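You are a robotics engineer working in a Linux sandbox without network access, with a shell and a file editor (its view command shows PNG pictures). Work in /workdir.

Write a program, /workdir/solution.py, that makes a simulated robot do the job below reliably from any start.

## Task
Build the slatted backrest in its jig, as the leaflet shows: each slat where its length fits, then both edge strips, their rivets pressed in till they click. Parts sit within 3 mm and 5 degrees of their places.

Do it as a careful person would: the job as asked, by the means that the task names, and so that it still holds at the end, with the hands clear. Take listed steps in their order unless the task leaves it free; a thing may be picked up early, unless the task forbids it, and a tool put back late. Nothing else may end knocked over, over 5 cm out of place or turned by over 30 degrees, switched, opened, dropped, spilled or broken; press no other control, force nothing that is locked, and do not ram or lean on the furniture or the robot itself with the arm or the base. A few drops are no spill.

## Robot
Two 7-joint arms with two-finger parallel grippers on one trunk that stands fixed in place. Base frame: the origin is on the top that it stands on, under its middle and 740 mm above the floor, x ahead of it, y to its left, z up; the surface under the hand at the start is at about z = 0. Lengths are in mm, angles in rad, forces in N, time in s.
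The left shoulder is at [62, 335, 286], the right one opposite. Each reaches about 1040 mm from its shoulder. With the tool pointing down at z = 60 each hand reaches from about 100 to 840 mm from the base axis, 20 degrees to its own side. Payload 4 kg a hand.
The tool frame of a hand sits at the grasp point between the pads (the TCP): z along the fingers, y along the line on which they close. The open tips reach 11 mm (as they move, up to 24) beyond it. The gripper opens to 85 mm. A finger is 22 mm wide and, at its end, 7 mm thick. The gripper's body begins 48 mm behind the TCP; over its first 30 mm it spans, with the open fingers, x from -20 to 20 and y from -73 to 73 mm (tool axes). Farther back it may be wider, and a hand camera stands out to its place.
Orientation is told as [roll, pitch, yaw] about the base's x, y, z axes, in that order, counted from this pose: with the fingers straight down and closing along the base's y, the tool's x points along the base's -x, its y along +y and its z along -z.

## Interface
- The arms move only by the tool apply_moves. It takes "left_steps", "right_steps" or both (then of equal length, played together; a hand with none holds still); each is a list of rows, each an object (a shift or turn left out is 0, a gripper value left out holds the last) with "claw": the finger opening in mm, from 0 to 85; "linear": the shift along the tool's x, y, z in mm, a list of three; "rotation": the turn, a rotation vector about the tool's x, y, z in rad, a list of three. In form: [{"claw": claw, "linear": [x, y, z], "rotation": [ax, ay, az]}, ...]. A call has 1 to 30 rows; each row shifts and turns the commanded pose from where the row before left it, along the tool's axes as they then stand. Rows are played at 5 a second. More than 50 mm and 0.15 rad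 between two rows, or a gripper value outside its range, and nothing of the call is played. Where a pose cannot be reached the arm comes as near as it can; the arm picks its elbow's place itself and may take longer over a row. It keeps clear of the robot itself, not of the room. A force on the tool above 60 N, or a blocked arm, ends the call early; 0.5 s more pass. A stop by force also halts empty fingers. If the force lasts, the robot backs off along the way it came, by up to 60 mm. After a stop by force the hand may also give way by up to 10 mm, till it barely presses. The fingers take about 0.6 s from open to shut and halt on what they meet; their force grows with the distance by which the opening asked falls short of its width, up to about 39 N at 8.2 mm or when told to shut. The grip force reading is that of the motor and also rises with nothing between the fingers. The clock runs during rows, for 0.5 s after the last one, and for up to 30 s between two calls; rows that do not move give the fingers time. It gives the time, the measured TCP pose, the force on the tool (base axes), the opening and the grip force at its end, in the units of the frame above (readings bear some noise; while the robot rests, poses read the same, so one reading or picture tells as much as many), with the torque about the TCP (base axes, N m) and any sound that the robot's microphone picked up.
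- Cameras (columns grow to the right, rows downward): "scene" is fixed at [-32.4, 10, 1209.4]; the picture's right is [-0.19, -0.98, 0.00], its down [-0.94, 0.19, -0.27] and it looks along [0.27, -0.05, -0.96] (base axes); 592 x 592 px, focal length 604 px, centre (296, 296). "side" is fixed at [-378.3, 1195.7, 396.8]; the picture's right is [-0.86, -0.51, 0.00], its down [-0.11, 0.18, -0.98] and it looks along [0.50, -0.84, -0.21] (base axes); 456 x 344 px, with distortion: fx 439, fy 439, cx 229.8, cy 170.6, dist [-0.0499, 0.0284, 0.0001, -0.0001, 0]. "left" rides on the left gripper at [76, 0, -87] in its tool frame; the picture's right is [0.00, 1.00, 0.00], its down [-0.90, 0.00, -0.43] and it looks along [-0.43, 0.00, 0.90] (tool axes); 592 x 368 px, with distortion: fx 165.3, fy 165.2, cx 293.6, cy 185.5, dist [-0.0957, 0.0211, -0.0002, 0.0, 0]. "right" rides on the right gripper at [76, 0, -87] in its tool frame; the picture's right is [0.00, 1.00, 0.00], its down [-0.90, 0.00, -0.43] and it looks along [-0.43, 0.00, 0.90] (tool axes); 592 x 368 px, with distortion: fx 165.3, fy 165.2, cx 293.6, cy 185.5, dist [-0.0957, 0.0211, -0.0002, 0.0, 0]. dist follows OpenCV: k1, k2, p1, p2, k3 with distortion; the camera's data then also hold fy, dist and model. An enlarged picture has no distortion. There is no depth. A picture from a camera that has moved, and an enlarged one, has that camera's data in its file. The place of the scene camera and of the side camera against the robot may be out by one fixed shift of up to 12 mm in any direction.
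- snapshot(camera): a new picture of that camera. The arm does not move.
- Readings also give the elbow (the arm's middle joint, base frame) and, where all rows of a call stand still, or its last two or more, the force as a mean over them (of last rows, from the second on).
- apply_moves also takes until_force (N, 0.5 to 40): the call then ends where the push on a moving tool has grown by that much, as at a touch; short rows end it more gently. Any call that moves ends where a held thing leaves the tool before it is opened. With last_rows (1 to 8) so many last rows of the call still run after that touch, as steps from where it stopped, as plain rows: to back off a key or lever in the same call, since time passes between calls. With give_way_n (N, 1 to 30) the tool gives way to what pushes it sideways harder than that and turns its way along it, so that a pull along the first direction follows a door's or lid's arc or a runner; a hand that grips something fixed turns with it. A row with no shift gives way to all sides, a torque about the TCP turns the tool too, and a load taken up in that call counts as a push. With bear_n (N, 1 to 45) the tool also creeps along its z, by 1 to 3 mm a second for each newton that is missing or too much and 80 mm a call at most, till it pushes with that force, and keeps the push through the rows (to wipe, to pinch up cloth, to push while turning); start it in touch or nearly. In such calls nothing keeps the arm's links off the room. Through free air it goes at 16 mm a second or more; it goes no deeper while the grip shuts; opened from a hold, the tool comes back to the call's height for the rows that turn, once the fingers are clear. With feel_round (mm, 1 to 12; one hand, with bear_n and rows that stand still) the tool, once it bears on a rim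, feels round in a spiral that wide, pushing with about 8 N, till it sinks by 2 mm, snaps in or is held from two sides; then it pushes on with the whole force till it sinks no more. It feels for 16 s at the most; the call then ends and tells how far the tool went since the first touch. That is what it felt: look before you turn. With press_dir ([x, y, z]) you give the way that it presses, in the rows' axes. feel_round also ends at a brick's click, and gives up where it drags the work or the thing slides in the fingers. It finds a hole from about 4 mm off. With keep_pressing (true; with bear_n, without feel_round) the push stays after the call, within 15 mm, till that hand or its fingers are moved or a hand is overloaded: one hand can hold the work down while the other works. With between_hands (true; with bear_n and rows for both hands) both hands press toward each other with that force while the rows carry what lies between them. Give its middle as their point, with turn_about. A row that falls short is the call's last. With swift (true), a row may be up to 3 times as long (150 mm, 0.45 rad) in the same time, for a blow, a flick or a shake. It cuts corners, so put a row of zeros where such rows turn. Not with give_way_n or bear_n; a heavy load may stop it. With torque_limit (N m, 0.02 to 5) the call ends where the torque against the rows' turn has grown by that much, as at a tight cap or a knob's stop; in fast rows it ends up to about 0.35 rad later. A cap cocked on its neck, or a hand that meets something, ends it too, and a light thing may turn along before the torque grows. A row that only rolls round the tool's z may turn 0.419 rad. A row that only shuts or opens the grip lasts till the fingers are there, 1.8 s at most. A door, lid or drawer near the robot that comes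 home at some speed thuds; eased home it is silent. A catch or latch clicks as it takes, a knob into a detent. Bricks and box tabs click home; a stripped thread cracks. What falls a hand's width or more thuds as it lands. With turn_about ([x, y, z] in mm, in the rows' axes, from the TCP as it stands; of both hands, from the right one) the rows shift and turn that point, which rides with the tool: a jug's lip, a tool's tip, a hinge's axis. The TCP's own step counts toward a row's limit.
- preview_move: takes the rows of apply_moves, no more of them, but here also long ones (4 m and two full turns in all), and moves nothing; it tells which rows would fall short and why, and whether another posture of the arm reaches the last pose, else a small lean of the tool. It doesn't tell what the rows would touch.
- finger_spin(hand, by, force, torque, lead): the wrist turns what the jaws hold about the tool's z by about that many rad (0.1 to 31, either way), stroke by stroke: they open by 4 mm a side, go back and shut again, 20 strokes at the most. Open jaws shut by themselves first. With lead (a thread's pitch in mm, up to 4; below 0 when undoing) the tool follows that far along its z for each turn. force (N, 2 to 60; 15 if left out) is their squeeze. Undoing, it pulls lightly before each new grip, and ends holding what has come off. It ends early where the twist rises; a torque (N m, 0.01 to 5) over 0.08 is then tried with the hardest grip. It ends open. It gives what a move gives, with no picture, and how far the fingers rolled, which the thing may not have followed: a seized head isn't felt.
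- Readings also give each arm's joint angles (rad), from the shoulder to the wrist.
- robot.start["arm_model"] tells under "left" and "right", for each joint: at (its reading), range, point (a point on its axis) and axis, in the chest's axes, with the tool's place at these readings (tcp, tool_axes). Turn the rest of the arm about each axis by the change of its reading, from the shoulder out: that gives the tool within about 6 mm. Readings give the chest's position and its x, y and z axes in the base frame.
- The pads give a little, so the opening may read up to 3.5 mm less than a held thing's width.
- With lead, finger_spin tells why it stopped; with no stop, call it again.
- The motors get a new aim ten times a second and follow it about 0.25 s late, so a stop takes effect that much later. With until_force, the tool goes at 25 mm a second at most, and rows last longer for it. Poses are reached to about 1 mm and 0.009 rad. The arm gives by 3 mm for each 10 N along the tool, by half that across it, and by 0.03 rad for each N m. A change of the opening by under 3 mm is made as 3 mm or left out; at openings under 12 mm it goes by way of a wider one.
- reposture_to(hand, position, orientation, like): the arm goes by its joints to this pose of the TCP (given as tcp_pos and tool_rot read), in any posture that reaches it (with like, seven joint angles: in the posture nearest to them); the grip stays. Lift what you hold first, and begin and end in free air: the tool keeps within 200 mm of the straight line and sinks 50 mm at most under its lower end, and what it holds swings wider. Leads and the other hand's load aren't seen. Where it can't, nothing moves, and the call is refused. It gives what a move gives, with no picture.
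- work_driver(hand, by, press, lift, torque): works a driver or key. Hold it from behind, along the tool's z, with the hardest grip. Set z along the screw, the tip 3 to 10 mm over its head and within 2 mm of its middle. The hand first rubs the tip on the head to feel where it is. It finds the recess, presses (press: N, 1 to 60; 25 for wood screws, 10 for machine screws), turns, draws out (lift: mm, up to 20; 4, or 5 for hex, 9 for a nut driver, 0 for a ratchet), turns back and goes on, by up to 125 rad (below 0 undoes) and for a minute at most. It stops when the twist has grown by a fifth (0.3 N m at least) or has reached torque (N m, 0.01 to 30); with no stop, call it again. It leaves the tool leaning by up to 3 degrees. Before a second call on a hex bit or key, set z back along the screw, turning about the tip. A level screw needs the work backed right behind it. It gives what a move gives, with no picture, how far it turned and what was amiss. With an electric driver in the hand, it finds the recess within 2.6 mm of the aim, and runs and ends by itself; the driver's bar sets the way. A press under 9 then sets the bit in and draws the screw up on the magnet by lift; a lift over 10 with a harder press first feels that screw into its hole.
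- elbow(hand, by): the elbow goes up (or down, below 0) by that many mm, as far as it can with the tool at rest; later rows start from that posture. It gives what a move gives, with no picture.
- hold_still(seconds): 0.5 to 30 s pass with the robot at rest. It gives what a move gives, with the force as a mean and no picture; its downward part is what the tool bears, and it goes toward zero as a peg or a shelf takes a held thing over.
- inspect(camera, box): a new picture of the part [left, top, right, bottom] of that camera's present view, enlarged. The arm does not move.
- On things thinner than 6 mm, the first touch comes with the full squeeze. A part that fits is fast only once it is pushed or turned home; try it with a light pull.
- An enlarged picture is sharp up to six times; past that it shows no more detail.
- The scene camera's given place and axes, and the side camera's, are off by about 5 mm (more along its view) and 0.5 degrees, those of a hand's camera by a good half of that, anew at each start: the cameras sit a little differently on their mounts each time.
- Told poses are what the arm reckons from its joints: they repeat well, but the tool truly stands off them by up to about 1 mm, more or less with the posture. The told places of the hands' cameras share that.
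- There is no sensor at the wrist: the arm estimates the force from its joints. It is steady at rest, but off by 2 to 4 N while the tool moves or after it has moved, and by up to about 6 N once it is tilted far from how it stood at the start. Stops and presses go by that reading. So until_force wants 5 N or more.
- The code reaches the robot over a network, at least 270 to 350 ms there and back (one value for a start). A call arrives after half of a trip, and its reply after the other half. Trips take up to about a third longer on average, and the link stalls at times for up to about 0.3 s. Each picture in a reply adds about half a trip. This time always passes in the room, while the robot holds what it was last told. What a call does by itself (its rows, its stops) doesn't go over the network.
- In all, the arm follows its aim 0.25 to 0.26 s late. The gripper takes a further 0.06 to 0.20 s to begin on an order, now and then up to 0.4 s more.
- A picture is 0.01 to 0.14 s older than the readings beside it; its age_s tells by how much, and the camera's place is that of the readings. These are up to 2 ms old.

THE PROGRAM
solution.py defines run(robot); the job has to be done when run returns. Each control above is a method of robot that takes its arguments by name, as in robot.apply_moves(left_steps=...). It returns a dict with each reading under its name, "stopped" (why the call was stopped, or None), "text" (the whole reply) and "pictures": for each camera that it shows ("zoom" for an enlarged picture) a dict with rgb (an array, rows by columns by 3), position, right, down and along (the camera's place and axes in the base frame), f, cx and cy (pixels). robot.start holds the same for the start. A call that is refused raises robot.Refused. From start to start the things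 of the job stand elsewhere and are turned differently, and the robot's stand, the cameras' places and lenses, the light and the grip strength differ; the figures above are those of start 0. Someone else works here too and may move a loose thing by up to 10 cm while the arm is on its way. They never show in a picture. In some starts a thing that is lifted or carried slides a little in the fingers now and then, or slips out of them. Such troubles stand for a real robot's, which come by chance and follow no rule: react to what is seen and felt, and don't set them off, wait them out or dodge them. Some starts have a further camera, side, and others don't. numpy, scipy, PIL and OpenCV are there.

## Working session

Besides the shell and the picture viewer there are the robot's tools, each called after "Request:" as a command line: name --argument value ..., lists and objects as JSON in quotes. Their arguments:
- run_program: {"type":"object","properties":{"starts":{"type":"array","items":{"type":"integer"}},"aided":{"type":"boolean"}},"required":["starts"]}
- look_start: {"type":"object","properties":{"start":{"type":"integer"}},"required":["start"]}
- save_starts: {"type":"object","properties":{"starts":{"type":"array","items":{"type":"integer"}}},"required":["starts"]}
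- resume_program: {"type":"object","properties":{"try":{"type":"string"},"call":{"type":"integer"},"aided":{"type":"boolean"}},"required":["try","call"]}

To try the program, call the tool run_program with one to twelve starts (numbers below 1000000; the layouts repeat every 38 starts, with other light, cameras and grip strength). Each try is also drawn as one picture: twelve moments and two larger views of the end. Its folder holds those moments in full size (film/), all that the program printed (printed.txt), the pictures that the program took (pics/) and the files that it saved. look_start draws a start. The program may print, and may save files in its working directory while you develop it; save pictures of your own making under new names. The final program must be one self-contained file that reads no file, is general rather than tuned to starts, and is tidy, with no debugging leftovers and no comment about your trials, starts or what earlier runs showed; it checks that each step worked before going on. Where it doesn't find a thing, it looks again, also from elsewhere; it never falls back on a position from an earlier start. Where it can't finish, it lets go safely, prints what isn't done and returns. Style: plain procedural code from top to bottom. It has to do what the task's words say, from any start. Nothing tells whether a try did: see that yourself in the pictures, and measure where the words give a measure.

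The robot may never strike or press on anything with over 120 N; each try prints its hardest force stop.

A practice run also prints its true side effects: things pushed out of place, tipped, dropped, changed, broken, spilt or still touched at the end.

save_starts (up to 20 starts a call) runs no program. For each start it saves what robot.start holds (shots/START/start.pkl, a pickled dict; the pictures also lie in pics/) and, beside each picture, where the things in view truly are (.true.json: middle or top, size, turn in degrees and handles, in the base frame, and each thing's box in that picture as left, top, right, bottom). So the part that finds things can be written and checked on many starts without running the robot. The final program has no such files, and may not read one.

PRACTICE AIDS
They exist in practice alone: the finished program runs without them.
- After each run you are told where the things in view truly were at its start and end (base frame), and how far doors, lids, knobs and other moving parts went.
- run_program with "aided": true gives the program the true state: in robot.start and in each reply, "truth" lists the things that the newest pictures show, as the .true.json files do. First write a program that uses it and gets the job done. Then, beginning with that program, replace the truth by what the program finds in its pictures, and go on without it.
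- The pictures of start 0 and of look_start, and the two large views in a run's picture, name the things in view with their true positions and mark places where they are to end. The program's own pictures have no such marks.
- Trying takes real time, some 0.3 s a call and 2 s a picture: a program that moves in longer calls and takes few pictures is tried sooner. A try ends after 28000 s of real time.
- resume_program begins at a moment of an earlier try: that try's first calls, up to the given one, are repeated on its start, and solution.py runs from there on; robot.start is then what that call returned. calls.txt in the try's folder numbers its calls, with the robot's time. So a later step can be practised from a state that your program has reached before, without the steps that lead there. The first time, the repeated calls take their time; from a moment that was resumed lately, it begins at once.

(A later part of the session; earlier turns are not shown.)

```bash
cd /workdir; cat src/e_*.py src/f_*.py
```

```text
# ---------------------------------------------------------------------------------- choosing grips

def seating_grips(thing):
    """Grips with which a part can go straight into its seat."""
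    shape, grips = thing.shape, []
    if shape is RIVET:
        # The head sits at the finger tips, and the shank slants out of them toward the camera.
        # With the rivet upright, a corner of each finger droops and limits how deep it goes into its hole.
        axis = thing.pose[:3, 0]
        for slant, offset, spare in itertools.product(np.radians((24, 28, 32, 36, 40)), (0, 2, 4, 6), (11, 7, 4)):
            lean, droop = np.arccos(np.clip(-axis[2], -1, 1)) - slant, (11 + offset) * np.sin(slant)
            if lean < 1.1 and droop < 7.3:
                tips = tool_pose(thing.pose[:3, 3], heading_of(axis), lean)
                tool = tips @ pose((offset, 0, 2.5 - tip_reach(shape.width)))
                cost = 0.3 * (droop - 4) + 4 * max(0, lean - 0.95)
                grips.append(SimpleNamespace(cost=cost + 3 / spare, tool=tool, width=shape.width, spare=spare))
    elif thing.pose[2, 2] > 0.9:
        # Only the thin finger tips fit between the slats, and beside a strip they come down on the rim.
        for side, lean, offset, less, spare in itertools.product((0, np.pi), (0, 0.15, -0.15, 0.3, -0.3),
                                                                 (12, 25, 0, 40, -15), (0, 1.5), (13, 8, 5)):
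            if shape is STRIP:
                top, bite = STRIP_THICK, 5.5 - 11 * abs(lean) - less
            else:
                top = slat_top(shape.length, offset)
                bite = 6.5 - 8 * abs(lean - slat_top(shape.length, offset + 1) + top) - less
            if bite > 3.5:
                tips = thing.pose @ pose(heading=side) @ tool_pose((offset, 0, top - bite), 0, lean)
                cost = abs(offset - 12) / 20 + 5 * abs(lean) + less
                grips.append(SimpleNamespace(cost=cost + 3 / spare, tool=tips @ pose((0, 0, -tip_reach(shape.width))),
                                             width=shape.width, spare=spare))
    return grips


def shifting_grips(thing):
    """Grips with which a part can at least be lifted and laid down elsewhere."""
    shape, along = thing.shape, heading_of(thing.pose[:3, 0])
    if shape is RIVET:
        # Best across its head; between the jig and the holder the fingers can only close along the gap.
        turns = np.r_[np.arange(16) * np.pi / 8, np.arange(4) * np.pi / 2 + heading_of(job.frame[:3, 0]) - along]
        lying = abs(thing.pose[2, 0]) < 0.8
        holds = [(lying * (1.5 * abs(np.sin(turn)) + abs(np.sin(2 * turn))), shape.points, turn) for turn in turns]
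        offsets, spares, bites = np.arange(-9, 9.1, 1.5), (11, 7, 4), (5.5, 3.5, 2, 0.8)
    else:
        # A slat on its back is taken lightly by an end, so that it can be rolled with its arch on the table.
        on_back = thing.pose[2, 2] < -0.5 and shape is not STRIP
        holds = [(abs(abs(piece[:, 0].mean()) - on_back * (shape.length / 2 - 15)) / 20, piece, turn)
                 for piece in shape.pieces[1::3] for turn in (0, np.pi)]
        offsets, spares, bites = (0, 5, -5), (24, 11, 7, 4), (12, 9, 5.5, 3.5, 2)[2 * on_back:]
    grips, care = [], 1 if is_measured(thing) else 4
    for cost, piece, turn in holds:
        points = apply(thing.pose, piece)
        across = points @ towards(along + turn + np.pi / 2)
        contact = (points[across < across.min() + 1.5].mean(0) + points[across > across.max() - 1.5].mean(0)) / 2
        width = np.ptp(across)
        for lean, bite in itertools.product((0, 0.3, -0.3, 0.55, -0.55), bites):
            tool = tool_pose(contact, along + turn, lean) @ pose((0, 0, bite - tip_reach(width)))
            grips += [SimpleNamespace(cost=cost + abs(lean) + abs(offset) / 10 + care * (4 / bite + 3 / spare),
                                      tool=moved(tool, offset * tool[:3, 0]), width=width, spare=spare)
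                      for offset in offsets for spare in spares]
    return grips


def obstacles(skip=None):
    """Height maps for work close to things, each with the cost of being clear by no more than its margin."""
    return SimpleNamespace(near=[(cost, height_map(margin, skip)) for cost, margin in ((0, 4), (0.6, 2), (1.5, 1))],
                           travel=travel_map())


def pose_cost(hand, tool, opening, load, maps):
    """The cost of lowering a hand into a pose from above, or None if that cannot be done."""
    points = apply(tool, hand_cloud(round(opening), 2))
    if headroom(points, maps.near[-1][1]) <= 1.2 or (joints := posture(hand, tool)) is None:
        return None
    if hover_over(hand, tool, moving_cloud(opening, load), maps.travel) is None:
        return None
    tightness = next(cost for cost, heights in maps.near if headroom(points, heights) > 1.2)
    return tightness + strain(joints) + setbacks_at(hand, tool)


def best_seating(hand, load, seat, maps):
    """The best tool pose that has a held part over its seat; its goal is the part's pose in the frame."""
    options = []
    for turn in np.arange(24) * np.pi / 12 if seat.shape is RIVET else (0, np.pi):
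        goal = pose(seat.local[:3, 3], turn) @ pose(-seat.local[:3, 3]) @ seat.local
        tool = job.frame @ moved(goal, (SHANK if seat.shape is RIVET else 14) * UP) @ inv(load.pose)
        # A rivet's tip shows best against the length of the strip.
        outward = np.sign(goal[0, 3]) * np.cos(heading_of(job.frame[:3, :3].T @ tool[:3, 0]))
        cost = 0.4 * (1 - outward) * (seat.shape is RIVET)
        options.append(SimpleNamespace(cost=cost, hand=hand, tool=tool, goal=goal))
    return cheapest(options, lambda option, allowed: pose_cost(hand, option.tool, load.shape.width, load, maps))


def best_grip(thing, grips, maps, seat=None):
    """The best of some grips for either hand, or None. With a seat, the hand must get there as well."""
    def judge(grip, allowed):
        cost = pose_cost(grip.hand, grip.tool, grip.width + grip.spare, None, maps)
        if cost is None or seat is None or cost >= allowed:
            return cost
        load = SimpleNamespace(shape=thing.shape, pose=inv(grip.tool) @ thing.pose)
        seating = best_seating(grip.hand, load, seat, maps)
        return None if seating is None else cost + seating.total

    return cheapest([SimpleNamespace(hand=hand, **vars(grip)) for grip in grips for hand in job.calibrated], judge)


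def best_tipping(thing, maps):
    """The best way to tip over a bar that lies on its side on the open table, or None."""
    shape = thing.shape
    if shape is RIVET or abs(thing.pose[2, 1]) < 0.98:
        return None
    stroke = -unit(thing.pose[:3, 2] * [1, 1, 0]) * (shape.width + SLAT_THICK)
    swept = apply(thing.pose, shape.points) + np.linspace(0, stroke, 4)[:, None]
    if swept[..., 2].min() > 4 or maps.near[0][1][cells(swept)].max() > TABLE:
        return None
    options = []
    for end, side in itertools.product((-1, 1), repeat=2):
        # The tips trail a little and so bear on the front edge alone; flat on top they would only drag the bar.
        corner = apply(thing.pose, [end * (shape.length / 2 - 10), 0, 0]) * [1, 1, 0] + shape.width * UP
        tool = tool_pose(corner, heading_of(side * stroke), -0.33 * side) @ pose((-2 * side, 0, -tip_reach(0)))
        options += [SimpleNamespace(cost=0, hand=hand, tool=tool, stroke=stroke) for hand in job.calibrated]

    def judge(push, allowed):
        costs = [pose_cost(push.hand, moved(push.tool, shift), 0, None, maps) for shift in (0, stroke - 12 * UP)]
        return None if None in costs else max(costs)

    return cheapest(options, judge)


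# ----------------------------------------------------------------------------- taking and putting

def look_again(hand, thing):
    """Measure a part once more from right above it; gives the level move that it needs against its known pose."""
    if thing.shape is RIVET:
        picture = photograph(hand, thing.pose[:3, 3] + ring(25, 4))
        fit = locate_near([picture], RIVET, thing.pose, (1.5, 1.5, 1.5, 1e-6, 0.05, 0.05))
        # One picture hardly tells the distance, but the rivet's height is known.
        fit.pose[:3, 3] = ground_points(picture, project(picture, fit.pose[:3, 3]), thing.pose[2, 3])[0]
    else:
        pictures = [photograph(hand, bar_end(thing.shape, thing.pose, side)) for side in (-1, 1)]
        spread, hidden_by = (2, 2, 0.7, 0.02, 0.005, 0.01), same_colour(thing.shape, job.placed + job.loose)
        fit = match_ends(pictures, locate_near(pictures, thing.shape, thing.pose, spread, hidden_by), spread, hidden_by)
    if fit.share < 0.55 or fit.best_end < 0.3:
        raise Setback("the part does not lie where it was seen")
    turn = Rotation.from_matrix(fit.pose[:3, :3] @ thing.pose[:3, :3].T).as_rotvec()[2]
    return pose(fit.pose[:3, 3], turn) @ pose(-thing.pose[:3, 3])


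def bar_end(shape, where, side):
    return apply(where, box(side * (shape.length / 2 + np.array([-35, 20])), (-24, 24), [0]))


def take(thing, grip):
    """Grip a part and lift it."""
    hand, arm = grip.hand, job.arm[grip.hand]
    job.attempt = grip
    set_fingers(hand, grip.width + grip.spare)
    approach(hand, grip.tool)
    job.missed_at = middle_of(thing)
    forget(thing)
    tool = look_again(hand, thing) @ grip.tool if is_measured(thing) else grip.tool
    steer(hand, moved(tool, (arm.tool[2, 3] - tool[2, 3]) * UP))
    if lower(hand, arm.tool[2, 3] - tool[2, 3]):
        if arm.tool[2, 3] > tool[2, 3] + 2.5:
            raise Setback("the fingers came down on something")
        rise(hand, 2)  # The tips reach further as the fingers close.
    move_fingers(hand, 0)
    if arm.opening < 3.5 or arm.squeeze < 10:
        raise Setback("the fingers found nothing")
    if is_measured(thing) and arm.opening > grip.width + 1.5:
        move_fingers(hand, grip.width + grip.spare, rest=1)
        raise Setback("the fingers hold more than the part")
    arm.load = SimpleNamespace(shape=thing.shape, pose=inv(grip.tool) @ thing.pose, width=arm.opening)
    job.missed_at = None
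    lift_clear(hand)


def release(hand, spare):
    """Open the fingers just enough; gives the part that they held, which counts as a loose one again."""
    arm = job.arm[hand]
    part = SimpleNamespace(shape=arm.load.shape, pose=arm.tool @ arm.load.pose, share=1.0, ends=0.0)
    arm.load = None
    job.loose.append(part)
    move_fingers(hand, arm.opening + spare, rest=1)
    return part


def attitudes(hand):
    """The best ways to hold the hand while it lays its part on the table, with the TCP over the origin.

    A slat on its back is rolled as far as there is room for, so that it falls on its side.
    """
    arm, ways = job.arm[hand], []
    shape = arm.load.shape
    on_back = shape.colour == "slat" and arm.load.pose[2, 2] > 0.7
    for roll in (0, 0.8, -0.8, 0.95, -0.95) if on_back else (0,):
        options = []
        for lean in np.arange(-12, 21) * 0.05:
            tool = pose(roll=roll) @ tool_pose((0, 0, 0), 0, lean)
            part = tool @ arm.load.pose
            heights = apply(part, shape.points)[:, 2]
            height = 0.6 - min(apply(tool, hand_cloud(round(arm.opening + 5), 99))[:, 2].min(), heights.min() + 1)
            pitch = np.arcsin(np.clip(-part[2, 0], -1, 1))
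            cost = 5 * abs(pitch - RIVET_SLANT) if shape is RIVET else 80 * abs(pitch)
            cost += 15 * on_back * (0.95 - abs(roll))
            cost += 0.1 * (heights.mean() + height) + 0.2 * (heights.min() + height) + 0.3 * abs(lean)
            options.append(SimpleNamespace(cost=cost, tool=moved(tool, height * UP), part=moved(part, height * UP)))
        ways += sorted(options, key=lambda option: option.cost)[:3 if shape is RIVET else 1]
    return ways


def cost_of_lying(shape, where, maps):
    """How hard it will be to go on with a part once it has settled from a pose."""
    heading, _, roll = Rotation.from_matrix(where[:3, :3]).as_euler("ZYX")
    pitch, roll = (RIVET_SLANT, 0) if shape is RIVET else (0, round(2 * roll / np.pi) * np.pi / 2)
    lying = SimpleNamespace(shape=shape, pose=on_table(shape, pose(where[:3, 3], heading, pitch, roll)))
    grips = [grip for grip in seating_grips(lying) if grip.spare > 10 and grip.cost < 2.4]
    step = best_grip(lying, grips, maps) or best_tipping(lying, maps)
    return 4 if step is None else step.total - step.cost


def drawn_back(tool):
    """A leaning hand's pose once it has drawn back on the level, which also helps a rolled slat over."""
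    return moved(tool, tool[:3, 2] * [-35, -35, 0])


def set_down(hand):
    """Lay the part in the hand on a free spot, as well as can be for taking it again."""
    arm, maps = job.arm[hand], obstacles()
    shape, options = arm.load.shape, []
    spare = 40 if shape is RIVET and arm.opening < 10 else 5  # Behind the pads it only comes out of a wide opening.
    free, roomy = (np.maximum(part_heights(margin), job.room_for_links) <= TABLE for margin in (20, 45))
    spots = box(np.arange(165, 750, 30), SHOULDER[hand][1] + np.arange(-540, 541, 30), [0])
    costs = (norm((spots - job.frame[:3, 3])[:, :2], axis=1) / 150
             + norm((spots - arm.tool[:3, 3])[:, :2], axis=1) / 600
             + sum(1.5 * (norm(spots - used, axis=1) < 60) for used in job.spots))
    headings = np.arange(0, 2 * np.pi, np.pi / (6 if shape is RIVET else 12))
    for way, heading in itertools.product(attitudes(hand), headings):
        turn = pose(heading=heading)
        under = cells(spots[:, None] + apply(turn @ way.part, shape.points[::7]))
        fits, totals = free[under].all(1), costs + way.cost + 1.5 * ~roomy[under].all(1)
        options += [SimpleNamespace(cost=cost, hand=hand, way=way, place=moved(turn, spot))
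                    for spot, cost in zip(spots[fits], totals[fits])]

    def judge(option, allowed):
        option.tool = option.place @ option.way.tool
        cost = pose_cost(hand, option.tool, arm.opening + spare, arm.load, maps)
        if cost is None or pose_cost(hand, drawn_back(option.tool), arm.opening + spare, None, maps) is None:
            return None
        for error in (0, -0.3, 0.3) if shape is RIVET else (0,):
            if cost < allowed:
                cost += cost_of_lying(shape, option.place @ pose(heading=error) @ option.way.part, maps)
        return cost

    job.attempt = spot = cheapest(options, judge)
    if spot is None:
        raise Setback("there is no free spot on the table")
    approach(hand, spot.tool)
    lower(hand, arm.tool[2, 3] - spot.tool[2, 3])
    job.spots.append(spot.place[:3, 3])
    part = release(hand, spare)
    if shape is not RIVET and part.pose[2, 2] < 0.9:
        job.missed_at = middle_of(part)
    slide(hand, drawn_back(arm.aim), 3)
    lift_clear(hand)


def tip_over(thing, push):
    """Roll a bar from its side onto its lower face: the shut finger tips bear on an end and draw it over."""
    hand, arm = push.hand, job.arm[push.hand]
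    job.attempt = push
    set_fingers(hand, 0)
    approach(hand, push.tool)
    job.missed_at = middle_of(thing)
    forget(thing)
    lower(hand, arm.tool[2, 3] - push.tool[2, 3] - 2)
    slide(hand, arm.aim, rest=8, bear_n=8)
    slide(hand, moved(arm.aim, push.stroke), 1.0, bear_n=8)
    arm.aim = arm.tool
    rise(hand, 30, 6)
    lift_clear(hand)
# -------------------------------------------------------------------------------- slats and strips

def list_seats():
    """The seats of the slats, the strips and the rivets, each with its part's pose in the frame."""
    def seat(name, shape, local):
        return SimpleNamespace(name=name, shape=shape, local=local, pose=job.frame @ local, clicked=False)

    slats = [seat(f"slat {k + 1}", slat, pose((POCKET_PITCH * (3 - k), 0, -POCKET_DEPTH), np.pi / 2))
             for k, slat in enumerate(SLATS)]
    strips = [seat(f"strip {k + 1}", STRIP, pose((first + second) / 2, heading_of(first - second)))
              for k, (first, second) in enumerate((HOLES[:2], HOLES[2:]))]
    rivets = [seat(f"rivet {k + 1}", RIVET, pose(hole + (STRIP_THICK + HEAD_THICK / 2) * UP, 0, np.pi / 2))
              for k, hole in enumerate(HOLES)]
    return slats, strips, rivets


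def sight_bar(hand, shape, guess, goal):
    """Measure a bar and the frame in close pictures of the bar's ends and of those of its goal."""
    pictures = [photograph(hand, np.vstack([bar_end(shape, where, side) for where in (guess, job.frame @ goal)]))
                for side in (-1, 1)]
    roll = 0.02 if job.arm[hand].load is None else 0.002  # A part may slide between the pads, but not roll.
    spread = (2, 1, 1.5, roll, 0.02, 0.01)
    bar = match_ends(pictures, locate(pictures, shape, guess, spread, 3), spread)
    if bar.share < 0.72 or bar.best_end < 0.7:
        wide = photograph(hand, apply(guess, shape.points))
        rough = locate([wide], shape, guess, (8, 2, 4, roll, 0.1, 0.02), 14)
        bar = max(bar, locate(pictures, shape, rough.pose, spread, 3), key=quality)
    if bar.share < 0.5:
        raise Setback("the part is not seen where it should be")
    return bar.pose, sight_frame(pictures, job.placed + [bar])


def misfit(shape, where, goal):
    """How far a bar's ends lie from those of its goal, at the most: along it, beside it and above it."""
    ends = box((-shape.length / 2, shape.length / 2), [0], [0])
    errors = apply(inv(goal) @ where, ends) - ends[::int(np.sign(where[:3, 0] @ goal[:3, 0]) or 1)]
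    return *abs(errors[:, :2]).max(0), errors[:, 2].max()


def is_seated(seat, where):
    """Whether a part with some pose in the frame lies in a seat; a rivet may still stand proud."""
    if seat.shape is RIVET:
        offset = (where - seat.local)[:3, 3]
        return norm(offset[:2]) < 4 and offset[2] < 6 and where[2, 0] < -0.93
    along, aside, above = misfit(seat.shape, where, seat.local)
    # A slat gets that low only in its pockets, and a strip only within the rim, from where its rivets draw it home.
    low = above < 2.8 and max(along, aside) < 7
    in_line = seat.shape is STRIP and above < 4.5 and along < 3 and aside < 1.5
    return where[2, 2] > 0.99 and (low or in_line)


def line_up(hand, goal):
    """Steer the bar in the hand straight above its goal; gives how far off it was, and its height above it."""
    arm = job.arm[hand]
    bar, frame = sight_bar(hand, arm.load.shape, arm.tool @ arm.load.pose, goal)
    arm.load.pose, height = inv(arm.tool) @ bar, (inv(frame) @ bar - goal)[2, 3]
    steer(hand, frame @ moved(goal, height * UP) @ inv(arm.load.pose))
    return max(misfit(arm.load.shape, inv(frame) @ bar, goal)[:2]), height


def lay_bar(hand, seat, goal):
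    """Lower the bar in the hand into its seat, let go of it and check how it lies."""
    arm, shape = job.arm[hand], seat.shape
    _, height = line_up(hand, goal)
    lower(hand, height - (FRAME_RIM if shape is STRIP else POCKET_DEPTH) - 3)
    for shift in [(0, 0, 0), (0, 0, 0), *ring(0.9, 4)]:
        for _ in range(3):
            aside, height = line_up(hand, moved(goal, shift))
            if aside < 1.2:
                break
        above = arm.aim
        touch(hand, height + 5)
        bar, frame = sight_bar(hand, shape, arm.tool @ arm.load.pose, goal)
        arm.load.pose = inv(arm.tool) @ bar
        if is_seated(seat, inv(frame) @ bar):
            break
        slide(hand, moved(above, max(0, arm.aim[2, 3] + 4 - above[2, 3]) * UP))
    else:
        job.missed_at = seat.pose[:3, 3]
        raise Setback("the part does not go into its seat")
    part = release(hand, 4 if shape is STRIP else 2.5)
    rise(hand, 15, 5)
    part.pose, frame = sight_bar(hand, shape, part.pose, goal)
    if not is_seated(seat, inv(frame) @ part.pose):
        raise Setback("the part does not lie in its seat")
    forget(part)


# ------------------------------------------------------------------------------------------ rivets

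def sight_rivet(hand, seat):
    """Measure the rivet in the hand and its hole in one picture; gives the picture and the hole's middle."""
    arm = job.arm[hand]
    strip = min((thing for thing in job.placed if thing.shape is STRIP),
                key=lambda thing: norm(thing.pose[:3, 3] - seat.pose[:3, 3]))
    hole = apply(strip.pose, [np.sign(apply(inv(strip.pose), seat.pose[:3, 3])[0]) * STRIP_HOLE, 0, STRIP_THICK])
    guess = arm.tool @ arm.load.pose
    picture = photograph(hand, np.vstack([apply(guess, RIVET.points), hole + ring(15, 8)]))
    picture.open |= silhouette(picture, RIVET.pieces[1:], guess, 12)
    fits = []
    for shift, slant in itertools.product((0, 3, -3), (0, 0.25, -0.25, 0.5, -0.5)):
        turned = arm.tool @ pose(arm.load.pose[:3, 3], 0, slant) @ pose(-arm.load.pose[:3, 3]) @ arm.load.pose
        fits.append(locate([picture], RIVET, turned @ pose((shift, 0, 0)), (1.5, 1.5, 1.5, 1e-6, 0.1, 0.1), 3))
        # Slanting toward the camera or away from it gives much the same outline; the lesser turn is the likelier.
        fits[-1].share -= 0.3 * norm(fits[-1].pose[:3, 0] - guess[:3, 0])
    rivet = max(fits, key=lambda fit: fit.share)
    if rivet.share < 0.7:
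        raise Setback("the rivet does not sit in the fingers as it should")
    arm.load.pose = inv(arm.tool) @ rivet.pose
    seen = locate_near([picture], STRIP, strip.pose, (1.5, 1.5, 0.01, 0.002, 0.002, 0.005), [rivet])
    if min(seen.share, seen.best_end) < 0.4:
        raise Setback("the strip's hole is not seen")
    return picture, apply(seen.pose @ inv(strip.pose), hole)


def probe(hand, tool, floor):
    """Lift the tool a little, move it over the place of a pose and go down to a height or till it touches."""
    arm = job.arm[hand]
    rise(hand, 2.5)
    steer(hand, moved(tool, (arm.tool[2, 3] - tool[2, 3]) * UP))
    touch(hand, arm.aim[2, 3] - floor)


def insert_rivet(hand, seat):
    """Stand the rivet in the hand in its hole. A touch beside the hole shows where its tip truly is."""
    arm, tip = job.arm[hand], np.array([HEAD_THICK / 2 + SHANK, 0, 0])
    for height in (15, 6):
        _, hole = sight_rivet(hand, seat)
        rivet = arm.tool @ arm.load.pose
        beside = 7 * unit(arm.tool[:3, 1] * [1, 1, 0])
        beside *= np.sign(beside @ (job.frame[:3, 3] - hole))
        upright = nudge(np.r_[0, 0, 0, np.cross(rivet[:3, 0], -UP)])
        steer(hand, pose(hole + beside + height * UP) @ upright @ pose(-apply(rivet, tip)) @ arm.tool)
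    if not touch(hand, 12):
        raise Setback("the rivet's tip does not find the strip")
    surface = arm.tool[2, 3]
    for _ in range(4):
        picture, hole = sight_rivet(hand, seat)
        standing = ground_points(picture, project(picture, apply(arm.tool @ arm.load.pose, tip)), hole[2])[0]
        target = moved(arm.tool, hole - standing)
        probe(hand, target, surface - 12)
        if surface - arm.tool[2, 3] > 4.5:
            break
    else:
        raise Setback("the rivet does not go into the strip")
    # Where the two holes are not in line, the rivet draws the strip about till it finds the frame's.
    expected = 0.8 * (seat.pose[:3, 3] - hole) * [1, 1, 0]
    for shift in expected + [0 * UP, *ring(1.6, 6), *ring(3.1, 12), 0 * UP]:
        if surface - arm.tool[2, 3] > STRIP_THICK + 1:
            break
        probe(hand, moved(target, shift), surface - 12)
    else:
        raise Setback("the rivet does not go into the frame")
    hole += (arm.tool - target)[:3, 3] * [1, 1, 0]
    part = release(hand, 8)
    part.pose = pose(hole + 5.5 * UP, 0, np.pi / 2)
    slide(hand, moved(arm.aim, 10 * UP - 15 * arm.aim[:3, 2]), 6)
    lift_clear(hand)
    if fit_in_hole([photograph(hand, hole + ring(25, 4))], hole).share < 0.8:
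        raise Setback("the rivet does not stand in its hole")
    forget(part)


def press_rivet(seat):
    """Push a rivet that stands in its hole home with the shut finger tips, till it clicks."""
    top = seat.pose[:3, 3] + (HEAD_THICK / 2 + DOME) * UP
    behind_tips, headings = pose((0, 0, -tip_reach(0))), np.arange(16) * np.pi / 8
    options = [SimpleNamespace(cost=4 * abs(lean), hand=hand, tool=tool_pose(top, heading, lean) @ behind_tips)
               for hand, heading, lean in itertools.product(job.calibrated, headings, (0, 0.18, -0.18, 0.36, -0.36))]
    maps = obstacles(seat)
    job.attempt = push = cheapest(options, lambda option, allowed: pose_cost(option.hand, option.tool, 0, None, maps))
    if push is None:
        raise Setback("no hand reaches the rivet")
    hand, arm = push.hand, job.arm[push.hand]
    set_fingers(hand, 0)
    approach(hand, push.tool)
    clicks = job.clicks
    lower(hand, arm.tool[2, 3] - push.tool[2, 3] - 12)
    idle = note(job.robot.hold_still(seconds=0.5))[hand + "_contact_force"][2]
    touch(hand, 16)
    with contextlib.suppress(Setback):  # The click may come just as the force limit stops the arm.
        for _ in range(20):
            if job.clicks > clicks or arm.force[2] - idle > 49:
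                break
            slide(hand, moved(arm.aim, -2 * UP), rest=1)
    slide(hand, moved(arm.aim, (arm.tool[2, 3] - arm.aim[2, 3] + 15) * UP), 6)
    if job.clicks == clicks:
        raise Setback("the rivet did not click")
    seat.clicked = True
```

```bash
cd /workdir; cat src/z_*.py; ls runs/062_start253 runs/062_start256; cat runs/062_start253/printed.txt; tail -60 runs/062_start253/calls.txt | cut -c1-200
```

```text
# ---------------------------------------------------------------------------------------- the job

def begin(robot):
    """Raise both hands, map the table, find the frame, calibrate the cameras and list the parts."""
    vars(job).update(robot=robot, arm={hand: SimpleNamespace(load=None) for hand in HANDS}, camera={}, table_tone={},
                     mount={hand: np.eye(4) for hand in HANDS}, calibrated=[], frame=None, jig={}, loose=[], placed=[],
                     attempt=None, setbacks=[], missed_at=None, blanks=[], spots=[], parking=False, clicks=0,
                     stands=list(SHOULDER.values()), table=np.zeros((MAP_SIZE[1] // 4, MAP_SIZE[0] // 4), np.uint8),
                     tops=TALL, gauged=[], jolts=0)
    note(robot.start)
    pictures = []
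    for hand in HANDS:
        arm = job.arm[hand]
        arm.aim = arm.tool
        job.camera[hand] = inv(arm.tool) @ told_pose(robot.start["pictures"][hand])
        job.stands.append(arm.tool[:3, 3])
        rise(hand, max(0, 340 - arm.tool[2, 3]), 30)
        pictures.append(photograph(hand))
    map_room(pictures)
    job.frame = find_frame(pictures)
    pictures = []
    for x in (330, 440):
        pictures += scan_table(x, 427)
        job.frame = find_frame(pictures)
        if job.frame is not None:
            break
    else:
        raise Setback("the frame is nowhere to be seen")
    find_parts(pictures)
    map_room([])
    for hand in HANDS[::-1] * 2:
        if hand not in job.calibrated and norm((job.frame[:3, 3] - SHOULDER[hand])[:2]) < 720:
            with contextlib.suppress(Setback):
                calibrate(hand)
    if not job.calibrated:
        raise Setback("no camera could be calibrated")
    job.loose = []
    find_parts(pictures)
    map_room([])


def reposition(thing, maps):
    """Tip a part over or move it, so that it can be gripped for its seat."""
    if push := best_tipping(thing, maps):
        tip_over(thing, push)
    elif grip := best_grip(thing, shifting_grips(thing), maps):
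        take(thing, grip)
        set_down(grip.hand)
    elif all(norm(middle_of(thing) - place) > 60 for place in job.gauged):
        job.gauged.append(middle_of(thing))
        gauge_obstacles(middle_of(thing))
    else:
        thing.ends = 0.0
        job.blanks.append(thing)
        raise Setback("no hand gets a grip on the part")


def fill_seat(seat):
    """Fetch a part for a seat. Put it in, or first bring it into a better position."""
    seat.pose = job.frame @ seat.local
    thing = min(search(seat.shape), key=lambda thing: (thing.shape is not seat.shape,
                                                       norm(middle_of(thing) - seat.pose[:3, 3]) - 300 * thing.share))
    on_frame = norm((middle_of(thing) - job.frame[:3, 3])[:2]) < 150
    if not is_sure(thing) or (thing.shape is not RIVET and (on_frame or not np.allclose(thing.pose[:3, 2], UP))):
        thing = examine(thing)
    if thing.shape is not seat.shape and is_measured(thing):
        job.blanks.append(thing)
        raise Setback("it is another slat")
    if thing.shape is seat.shape and thing.share > 0.6 and is_seated(seat, inv(job.frame) @ thing.pose):
        forget(thing)
        job.placed.append(seat)
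        return
    maps = obstacles(thing)
    grip = best_grip(thing, seating_grips(thing), maps, seat) if is_measured(thing) else None
    if grip is None or grip.total > 6:
        reposition(thing, maps)
        return
    take(thing, grip)
    hand = grip.hand
    job.attempt = seating = best_seating(hand, job.arm[hand].load, seat, maps)
    approach(hand, seating.tool)
    if seat.shape is RIVET:
        insert_rivet(hand, seat)
    else:
        lay_bar(hand, seat, seating.goal)
    seat.pose = job.frame @ seat.local
    job.placed.append(seat)


def review(seats):
    """Look over bars that were put in their seats; any that is not seen there counts as missing again."""
    pictures = look_twice(apply(job.frame, ring(60, 4)), 300, apply(job.frame, frame_outline(-10, 0)))
    frame = sight_frame(pictures, job.placed)
    for seat in seats:
        fit = locate(pictures, seat.shape, frame @ seat.local, (2, 2, 2, 0.02, 0.01, 0.01), 3)
        leeway = -UP  # From so far off, heights are told less well.
        if fit.share < 0.5 or not is_seated(seat, moved(inv(frame) @ fit.pose, leeway)):
            job.placed = [other for other in job.placed if other is not seat]
            job.missed_at = seat.pose[:3, 3]


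def recover():
    """After a setback: remember the pose that failed, lay down what is held and lift the hands."""
    for hand in HANDS * 3:
        if job.attempt is not None:
            job.setbacks.append(job.attempt)
            job.attempt = None
        with contextlib.suppress(Setback):
            lift_clear(hand)
            if job.arm[hand].load is not None:
                set_down(hand)


def work_through(seats, is_done, step):
    """Repeat a step on each seat till it is done; give up after many tries or once the arms were often stopped."""
    for seat in seats:
        trouble = "the part could not be gripped well"
        for _ in range(30):
            if is_done(seat) or job.jolts > 8:
                break
            job.attempt = None
            try:
                step(seat)
            except Setback as setback:
                trouble = setback
                recover()
        if not is_done(seat):
            raise Setback(f"{seat.name}: {trouble}")


def is_filled(seat):
    return any(thing is seat for thing in job.placed)


def lay_all(seats):
    """Put bars in their seats and look them over; any that seems out of place is examined and, if so, laid again."""
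    work_through(seats, is_filled, fill_seat)
    for _ in range(3):
        with contextlib.suppress(Setback):
            review(seats)
        if all(map(is_filled, seats)):
            break
        work_through(seats, is_filled, fill_seat)
    job.loose = [thing for thing in job.loose if thing.shape.colour != seats[0].shape.colour]


def stand_clear(hand):
    """Lay down on the spot what the hand may still hold, and take the hand well away from the work."""
    arm = job.arm[hand]
    with contextlib.suppress(Setback):
        if arm.load is not None:
            lower(hand, arm.tool[2, 3])
            release(hand, 8)
    with contextlib.suppress(Setback):
        lift_clear(hand)
        if arm.tool[2, 3] < 200:
            rise(hand, 80)
            for tool in parking_places(hand)[:1]:
                travel(hand, tool)


def run(robot):
    slats = strips = rivets = []
    try:
        begin(robot)
        slats, strips, rivets = list_seats()
        lay_all(slats)
        lay_all(strips)
        work_through(rivets, is_filled, fill_seat)
        job.loose = []
        work_through(rivets, lambda seat: seat.clicked, press_rivet)
        print("The backrest is built.")
    except Exception as trouble:
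        undone = [seat.name for seat in slats + strips if not is_filled(seat)]
        undone += [seat.name for seat in rivets if not seat.clicked]
        print(f"The backrest is not finished ({trouble}). Not done: {', '.join(undone) or 'all of it'}.")
    for hand in HANDS:
        stand_clear(hand)
runs/062_start253:
calls.txt
film
film.png
pics
printed.txt
solution.py

runs/062_start256:
calls.txt
film
film.png
pics
printed.txt
solution.py
The backrest is not finished (rivet 4: no hand gets a grip on the part). Not done: rivet 1, rivet 2, rivet 3, rivet 4.
1489 3633.1 s reposture_to
1490 3636.8 s reposture_to
1491 3637.2 s inspect
1492 3640.5 s reposture_to
1493 3640.8 s inspect
1494 3644.2 s reposture_to
1495 3644.5 s inspect
1496 3648.9 s reposture_to
1497 3649.3 s inspect
1498 3653.8 s reposture_to
1499 3654.2 s inspect
1500 3657.5 s reposture_to
1501 3657.9 s inspect
1502 3666.9 s reposture_to
1503 3672.4 s reposture_to
1504 3672.8 s inspect
1505 3676.5 s reposture_to
1506 3676.9 s inspect
1507 3681.2 s reposture_to
1508 3681.5 s inspect
1509 3686.2 s reposture_to
1510 3690.0 s reposture_to
1511 3690.4 s inspect
1512 3692.8 s reposture_to
1513 3693.2 s inspect
1514 3702.6 s reposture_to
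1515 3707.0 s reposture_to
1516 3707.4 s inspect
1517 3710.8 s reposture_to
1518 3711.2 s inspect
1519 3714.3 s reposture_to
1520 3714.7 s inspect
1521 3723.0 s reposture_to
1522 3726.8 s reposture_to
1523 3727.1 s inspect
1524 3730.4 s reposture_to
1525 3730.7 s inspect
1526 3734.1 s reposture_to
1527 3734.5 s inspect
1528 3738.8 s reposture_to
1529 3739.2 s inspect
1530 3743.8 s reposture_to
1531 3744.1 s inspect
1532 3747.5 s reposture_to
1533 3747.9 s inspect
1534 3756.9 s reposture_to
1535 3762.4 s reposture_to
1536 3762.7 s inspect
1537 3766.5 s reposture_to
1538 3766.9 s inspect
1539 3771.2 s reposture_to
1540 3771.6 s inspect
1541 3776.3 s reposture_to
1542 3780.2 s reposture_to
1543 3780.5 s inspect
1544 3783.0 s reposture_to
1545 3783.3 s inspect
1546 3790.4 s apply_moves
1547 3792.5 s reposture_to
1548 3797.0 s reposture_to
```

```bash
cd /workdir; sed -n 1,330p src/d_*.py
```

```text
# ---------------------------------------------------------------------------------- looking round

def cheapest(options, judge):
    """The option with the least sum of its own cost and the judge's; the judge's None rules it out."""
    best, least = None, np.inf
    for option in sorted(options, key=lambda option: option.cost):
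        if option.cost >= least:
            break
        extra = judge(option, least - option.cost)
        if extra is not None and option.cost + extra < least:
            best = option
            best.total = least = option.cost + extra
    return best


def look(points, height, hands=HANDS, wish=lambda tool, eye: 0.0, showing=None):
    """Take a camera above some points and photograph them, or others. wish gives each pose a further cost."""
    points = np.atleast_2d(points)
    centre = points.mean(0)
    slants = [np.zeros(3)] + [size * towards(k * np.pi / 4) for size in (0.22, 0.45, 0.7) for k in range(8)]
    options = []
    for heading, lean in itertools.product(np.arange(16) * np.pi / 8, (0, 0.3, -0.3, 0.6, -0.6)):
        upright = tool_pose((0, 0, 0), heading, lean)
        for slant in slants:
            eye = centre + height * (UP + slant)
            x, y, z = ((points - eye) @ upright[:3, :3]).T
            if (x > -0.45 * z).all() and (x < 0.3 * z).all() and (abs(y) < 1.2 * z).all():
                tool = moved(upright, eye - upright[:3, :3] @ CAMERA_AT)
                cost = 3 * norm(slant) + 0.5 * abs(lean) + wish(tool, eye)
                options += [SimpleNamespace(cost=cost, hand=hand, tool=tool) for hand in hands]
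    heights = travel_map()

    def judge(option, allowed):
        arm, joints = job.arm[option.hand], posture(option.hand, option.tool)
        if joints is None:
            return None
        cost = strain(joints) + 0.3 * abs(joints - arm.joints).max() + setbacks_at(option.hand, option.tool)
        cloud = moving_cloud(arm.opening)
        if cost < allowed and headroom(apply(option.tool, cloud), heights) > 3:
            return None if hover_over(option.hand, option.tool, cloud, heights) is None else cost
        return None

    for _ in range(3):
        view = cheapest(options, judge)
        if view is None:
            break
        try:
            travel(view.hand, view.tool)
            return photograph(view.hand, points if showing is None else showing)
        except Setback:
            job.setbacks.append(view)
    raise Setback("no camera gets a view there")


def setbacks_at(hand, tool):
    """A cost for poses like those at which something went wrong before."""
    return sum(2.5 for old in job.setbacks if old.hand == hand and norm(old.tool[:3, 3] - tool[:3, 3]) < 30
               and norm(old.tool[:3, :3] - tool[:3, :3]) < 0.5)


def look_twice(points, height, showing=None):
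    """Two pictures of some points from directions that differ enough to tell heights."""
    first = look(points, height, job.calibrated, showing=showing)
    before = first.told[:3, 3]
    second = look(points, height, [first.hand],
                  lambda tool, eye: 30 * max(0, 0.42 - norm(eye - before) / height), showing)
    return [first, second]


def from_above(picture, image, z):
    """An image laid on a 4 mm grid of the map, as if all that it shows lay at the height z."""
    xs, ys = np.meshgrid(*(start + np.arange(0, size, 4) for start, size in zip(MAP_ORIGIN, MAP_SIZE)))
    places = project(picture, np.dstack([xs, ys, np.full(xs.shape, z)]))
    return sample((image * picture.open).astype(np.float32), places)


def map_room(pictures):
    """Mark as obstacles all places where neither table nor a known part has been seen."""
    for picture in pictures:
        seen = (from_above(picture, picture.colours["table"], 0) > 0.6).astype(np.uint8)
        job.table |= cv2.morphologyEx(seen, cv2.MORPH_OPEN, disc(2))
    job.table |= (part_heights(10)[::4, ::4] > 0).astype(np.uint8)
    labels, _ = ndimage.label(cv2.morphologyEx(job.table, cv2.MORPH_CLOSE, disc(4)))
    sizes = np.bincount(labels.ravel())
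    free = (labels > 0) & (sizes[labels] > 0.15 * sizes[1:].max())
    inside = np.vstack([np.argwhere(free)[:, ::-1]]
                       + [(place[:2] + ring(150, 16)[:, :2] - MAP_ORIGIN) / 4 for place in job.stands])
    inside = fill(np.zeros_like(job.table), np.vstack([inside, inside * [0, 1]])) > 0
    # Obstacles may lean back a little from their foot, as a leaflet on its stand does.
    depth = np.cumsum(~free, 1)
    depth -= np.maximum.accumulate(depth * free, 1)
    room = np.where(inside, np.where(free, TABLE, np.minimum(20 + 16 * depth, job.tops)), WALL).astype(np.float32)
    for place, radius in POSTS:
        fill(room, (ring(radius, 16)[:, :2] + place - MAP_ORIGIN) / 4, TALL)
    job.room, job.room_for_links = (
        cv2.resize(cv2.dilate(room, disc(margin / 4)), MAP_SIZE, interpolation=cv2.INTER_NEAREST)
        for margin in (8, LINK_RADIUS + 4))


def gauge_obstacles(point):
    """Look at a point from all sides. Obstacles near it end below the lines along which the table is seen."""
    near = fill(np.zeros_like(job.table), (ring(220, 16) + point - [*MAP_ORIGIN, 0])[:, :2] / 4)
    for side in ring(300, 8):
        with contextlib.suppress(Setback):
            picture = look(point, 427, job.calibrated, lambda tool, eye: norm((eye - point - side)[:2]) / 25,
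                           point + ring(260, 8))
            clear = np.maximum(picture.colours["table"], 1 - uncovered(picture, job.loose))
            for z in (*range(20, 100, 8), 120, 160, 200):
                seen = cv2.morphologyEx(near & (from_above(picture, clear, z) > 0.6), cv2.MORPH_OPEN, disc(1))
                job.tops = np.minimum(job.tops, np.where(seen, z, TALL))
            map_room([picture])


def scan_table(x, height):
    """Pictures of the table in bands across the robot's reach, taken from about the line at x."""
    ys = MAP_ORIGIN[1] + np.flatnonzero((job.room[:, 400:900] < 0).any(1))
    low, high = np.clip((-900, 700) if job.frame is None else job.frame[1, 3] + np.array([-520, 440]),
                        ys.min() + 110, ys.max() - 110)
    pictures = []
    for y in np.linspace(low, high, 2 + int((high - low) / 195)):
        try:
            pictures.append(look([[x - 350, y, 0], [x + 350, y, 0]], height, [HANDS[int(y > 0)]]))
        except Setback:
            continue
        map_room(pictures[-1:])
    return pictures


# ------------------------------------------------------------------------ the frame and the cameras

def find_frame(pictures):
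    """Search the pictures for the grey trapezoid with the jig's wood inside it."""
    seen = np.maximum(sum(from_above(picture, 1, FRAME_HEIGHT) for picture in pictures), 1)
    grey = sum(from_above(p, p.colours["dark"] + p.colours["slat"], FRAME_HEIGHT) for p in pictures) / seen
    wood = sum(from_above(p, p.colours["wood"], FRAME_HEIGHT) for p in pictures) / seen
    matches = []
    for heading in np.radians(np.arange(0, 360, 3)):
        outer, inner, middle = (fill(np.zeros((121, 121), np.float32),
                                     60 + apply(pose(heading=heading), frame_outline(inset, 0))[:, :2] / 4)
                                for inset in (2, 24, 45))
        band = outer - inner
        score = cv2.filter2D(grey, -1, band / band.sum()) + cv2.filter2D(wood, -1, middle / middle.sum())
        _, best, _, place = cv2.minMaxLoc(score)
        matches.append((best, heading, place))
    score, heading, place = max(matches)
    guess = pose([*(MAP_ORIGIN + 4 * np.array(place)), FRAME_HEIGHT], heading)
    nearest = min(pictures, key=lambda picture: norm(picture.told[:3, 3] - guess[:3, 3]))
    return locate([nearest], FRAME, guess, (6, 6, 3, 1e-3, 1e-3, 0.03), 10).pose if score > 1.4 else None


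def calibrate(hand):
    """Measure how a hand's camera sits on its mount, from its pads and three views of the frame."""
    set_fingers(hand, 30)
    points = apply(job.frame, ring(25, 4))
    azimuth = heading_of(job.frame[:3, 3] - SHOULDER[hand])
    pictures = []
    for spin in sorted((-1.9, 0, 1.9), key=lambda spin: spin * np.sign(job.arm[hand].joints[6]), reverse=True):
        pictures.append(look(points, 250, [hand],
                             lambda tool, eye: 2 * abs(wrap(heading_of(tool[:3, 0]) - azimuth + spin)),
                             apply(job.frame, frame_outline(0, 0))))
    close_up = photograph(hand, apply(job.arm[hand].tool, pad_shape(30).edges[:, :3]), 15)
    job.mount[hand], job.frame = fit_mount(pictures, close_up)
    job.jig[hand] = job.frame
    job.calibrated.append(hand)


def fit_mount(pictures, close_up):
    """The camera's true pose against its told one, and the frame's pose. Each view may be a little off."""
    level = pose([*job.frame[:2, 3], FRAME_HEIGHT + TABLE / 2], heading_of(job.frame[:3, 0]))

    def frame_at(changes):
        return level @ pose(changes[6:9], changes[9])

    def view(k):
        return lambda changes: (inv(moved(pictures[k].told, changes[10 + 3 * k:13 + 3 * k]) @ nudge(changes))
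                                @ frame_at(changes))

    def pad_view(changes):
        return inv(close_up.told @ nudge(changes)) @ close_up.tool @ np.diag([1, 1 + changes[-1], 1, 1])

    sights = [(picture, FRAME, picture.open, view(k)) for k, picture in enumerate(pictures)]
    spread = [5, 5, 9] + [0.007] * 3 + [8, 8, 0.3, 0.02] + [0.3] * 9 + [0.04]
    changes, _, hits = fit_outlines(sights, spread, (16, 14, 12, 10, 8, 6, 4, 3, 2, 1.5, 1, 0.6))
    if hits.mean() < 0.55:
        raise Setback("the frame's outline does not fit the pictures")
    sights.append((close_up, pad_shape(close_up.opening), np.ones_like(close_up.open), pad_view))
    changes, _, _ = fit_outlines(sights, spread, (2.5, 2, 1.5, 1, 0.6, 0.6), changes)
    return nudge(changes), frame_at(changes)


def sight_frame(pictures, hidden_by):
    """Measure the frame anew within its play in the jig. Shadows look like its lips, so several places are tried."""
    jig, fits = job.jig[pictures[0].hand], []
    shifts = sorted(1.3 * box(range(-2, 3), range(-2, 3), [0]), key=norm)[:21]
    for guess in [job.frame] + [moved(jig, shift) for shift in shifts]:
        fit = locate(pictures, FRAME, guess, (1, 1, 0.5, 0.002, 0.002, 0.004), 1.2, hidden_by)
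        if norm(fit.pose[:2, 3] - jig[:2, 3]) < 4 and fit.share > 0.5:
            fits.append(fit)
            if fit.share > 0.88 and fit.hits >= max(other.hits for other in fits):
                break
    if not fits:
        return job.frame
    fit = max(fits, key=lambda fit: fit.hits * fit.share * np.exp(-sum(norm(fit.pose[:2, 3] - known[:2, 3]) ** 2
                                                                       for known in (jig, job.frame)) / 32))
    job.frame = pose([*fit.pose[:2, 3], job.frame[2, 3]], heading_of(fit.pose[:3, 0]))
    for seat in job.placed:
        seat.pose = job.frame @ seat.local
    return fit.pose


# --------------------------------------------------------------------------------- the loose parts

def patches(picture, mask, z, thinnest):
    """The whole patches of a mask that are thick enough, each as points at the height z."""
    scale = picture.f / (picture.told[2, 3] - z)
    labels, _ = ndimage.label(cv2.morphologyEx(mask, cv2.MORPH_OPEN, disc(max(1, thinnest / 2 * scale))))
    cut = set(labels[cv2.erode(picture.open, disc(2)) == 0])
    found = []
    for label in set(np.flatnonzero(np.bincount(labels.ravel()) > 35 * scale ** 2)) - cut - {0}:
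        points = ground_points(picture, np.argwhere(labels == label)[:, ::-1], z)
        centre, sides, angle = cv2.minAreaRect(points[:, :2].astype(np.float32))
        if job.room[cells(np.array(centre))] < WALL:
            found.append(SimpleNamespace(points=points, centre=np.r_[centre, z], length=max(sides), width=min(sides),
                                         heading=np.radians(angle + 90 * (sides[1] > sides[0]))))
    return found


def over_table(picture, mask, z):
    """The part of a mask that does not lie on obstacles."""
    mask = mask.copy()
    mask[mask > 0] = job.room[cells(ground_points(picture, np.argwhere(mask)[:, ::-1], z))] < 0
    return mask


def bar_colour(picture, shape):
    return picture.colours["blue" if shape is STRIP else "slat"]


def bar_patches(picture, shape):
    """The patches that have the size and colour of a bar like a shape."""
    z = min(shape.height, 15)
    mask = (bar_colour(picture, shape) > 0.5) & uncovered(picture, same_colour(shape, job.placed))
    return [patch for some in (mask, over_table(picture, mask, z)) for patch in patches(picture, some, z, 2)
            if 190 < patch.length < 340 and 6 < patch.width < 50]


def rolls_of(shape):
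    """The ways up in which a bar can lie."""
    return (0, np.pi / 2) if shape is STRIP else (0, np.pi / 2, np.pi, -np.pi / 2)


def resting(shape, where, heights):
    """A shape's pose raised or lowered till it stands on the map."""
    return moved(where, (TABLE / -2 - headroom(apply(where, shape.points), heights)) * UP)


def on_table(shape, where):
    return moved(where, (0.3 - apply(where, shape.points)[:, 2].min()) * UP)


def evidence(picture, shape, known):
    """Per pixel: 1 for a bar's colour that no known part explains, below 0 for other colours, else 0."""
    scale, own = picture.f / picture.told[2, 3], bar_colour(picture, shape)
    fresh = (own > 0.5) & picture.open
    for thing in same_colour(shape, known):
        fresh &= 1 - silhouette(picture, thing.shape.pieces, thing.pose, 0.6 + scale)
    too_wide = cv2.dilate(cv2.morphologyEx(fresh, cv2.MORPH_OPEN, disc(26 * scale)), disc(6 * scale))
    other = np.clip(1 - 2 * own, 0, 1) * (1 - 0.5 * picture.colours["dark"]) * picture.open
    return (over_table(picture, fresh & (1 - too_wide), 20) - other).astype(np.float32)


def coverage(picture, image, shape, poses):
    """For each of a bar's poses, the sum of an image over its silhouette; ones give about 1 from above."""
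    points, normals, views = shape.skin[:, :3], shape.skin[:, 3:], view_of(picture) @ poses
    seen = points @ views[:, :3, :3].transpose(0, 2, 1) + views[:, None, :3, 3]
    facing = -(points * normals).sum(1) - np.einsum("ni,nij->nj", views[:, :3, 3], views[:, :3, :3]) @ normals.T
    areas = np.maximum(facing, 0) / np.maximum(norm(seen, axis=2), 50)
    return 2.7 * (sample(image, pixels(picture, seen)) * areas).mean(1)


def hunt(pictures, shape, others):
    """Seek a bar that lies anyhow, even across others: breed poses till they cover the most evidence.

    Gives the best pose for each way up, best first, each with its score.
    """
    rng, heights = np.random.default_rng(0), np.maximum(heights_with(others), job.room)
    images = [evidence(picture, shape, others + job.placed) for picture in pictures]
    seeds = np.vstack([ground_points(picture, np.argwhere(image > 0)[:, ::-1], rng.uniform(5, 70, (image > 0).sum()))
                       for picture, image in zip(pictures, images)] + [job.frame[:3, 3]])

    def poses(rows):
        result = np.tile(np.eye(4), (len(rows), 1, 1))
        result[:, :3, :3], result[:, :3, 3] = Rotation.from_euler("ZYX", rows[:, 3:]).as_matrix(), rows[:, :3]
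        return result @ pose((0, 0, -0.6 * shape.height))

    def scores(where):
        points = shape.skin[:, :3] @ where[:, :3, :3].transpose(0, 2, 1) + where[:, None, :3, 3]
        halves = np.array_split(points[..., 2] - heights[cells(points)], 2, axis=1)
        unrest = sum(np.maximum(abs(half.min(1)) - 2.5, 0) for half in halves)
        return sum(coverage(*pair, shape, where) for pair in zip(pictures, images)) - np.minimum(0.015 * unrest, 0.6)

    found = []
    for roll in rolls_of(shape):
        rows = np.c_[rng.choice(seeds, 8000), rng.uniform(0, np.pi, 8000), rng.normal([0, roll], 0.1, (8000, 2))]
        rows[:, :3] -= poses(rows)[:, :3, 0] * rng.uniform(-0.5, 0.5, (8000, 1)) * shape.length
        for size in np.geomspace(1, 0.03, 40):
            best = rows[np.argsort(-scores(poses(rows)))[:25]]
            parents, first, second = (rng.choice(best, 200) for _ in range(3))
            alike = norm((first - second)[:, :3], axis=1, keepdims=True) < 60
            scatter = size * rng.normal(0, [6, 6, 6, 0.05, 0.05, 0.15], (200, 6))
            children = parents + 0.6 * alike * (first - second) + scatter
            children[:, 5] = np.clip(children[:, 5], roll - 0.6, roll + 0.6)
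            rows = np.vstack([best, children])
        where = poses(best[:1])
        found.append(SimpleNamespace(shape=shape, pose=where[0], score=scores(where)[0], share=0.5, ends=0.0))
    return sorted(found, key=lambda thing: -thing.score)


def missing_slats():
    return [slat for slat in SLATS if all(seat.shape is not slat for seat in job.placed)] or SLATS


def slat_of_length(length):
    return min(missing_slats(), key=lambda slat: abs(slat.length - length))


def is_sure(fit):
    return fit.share > 0.72 and fit.ends > 0.6
```

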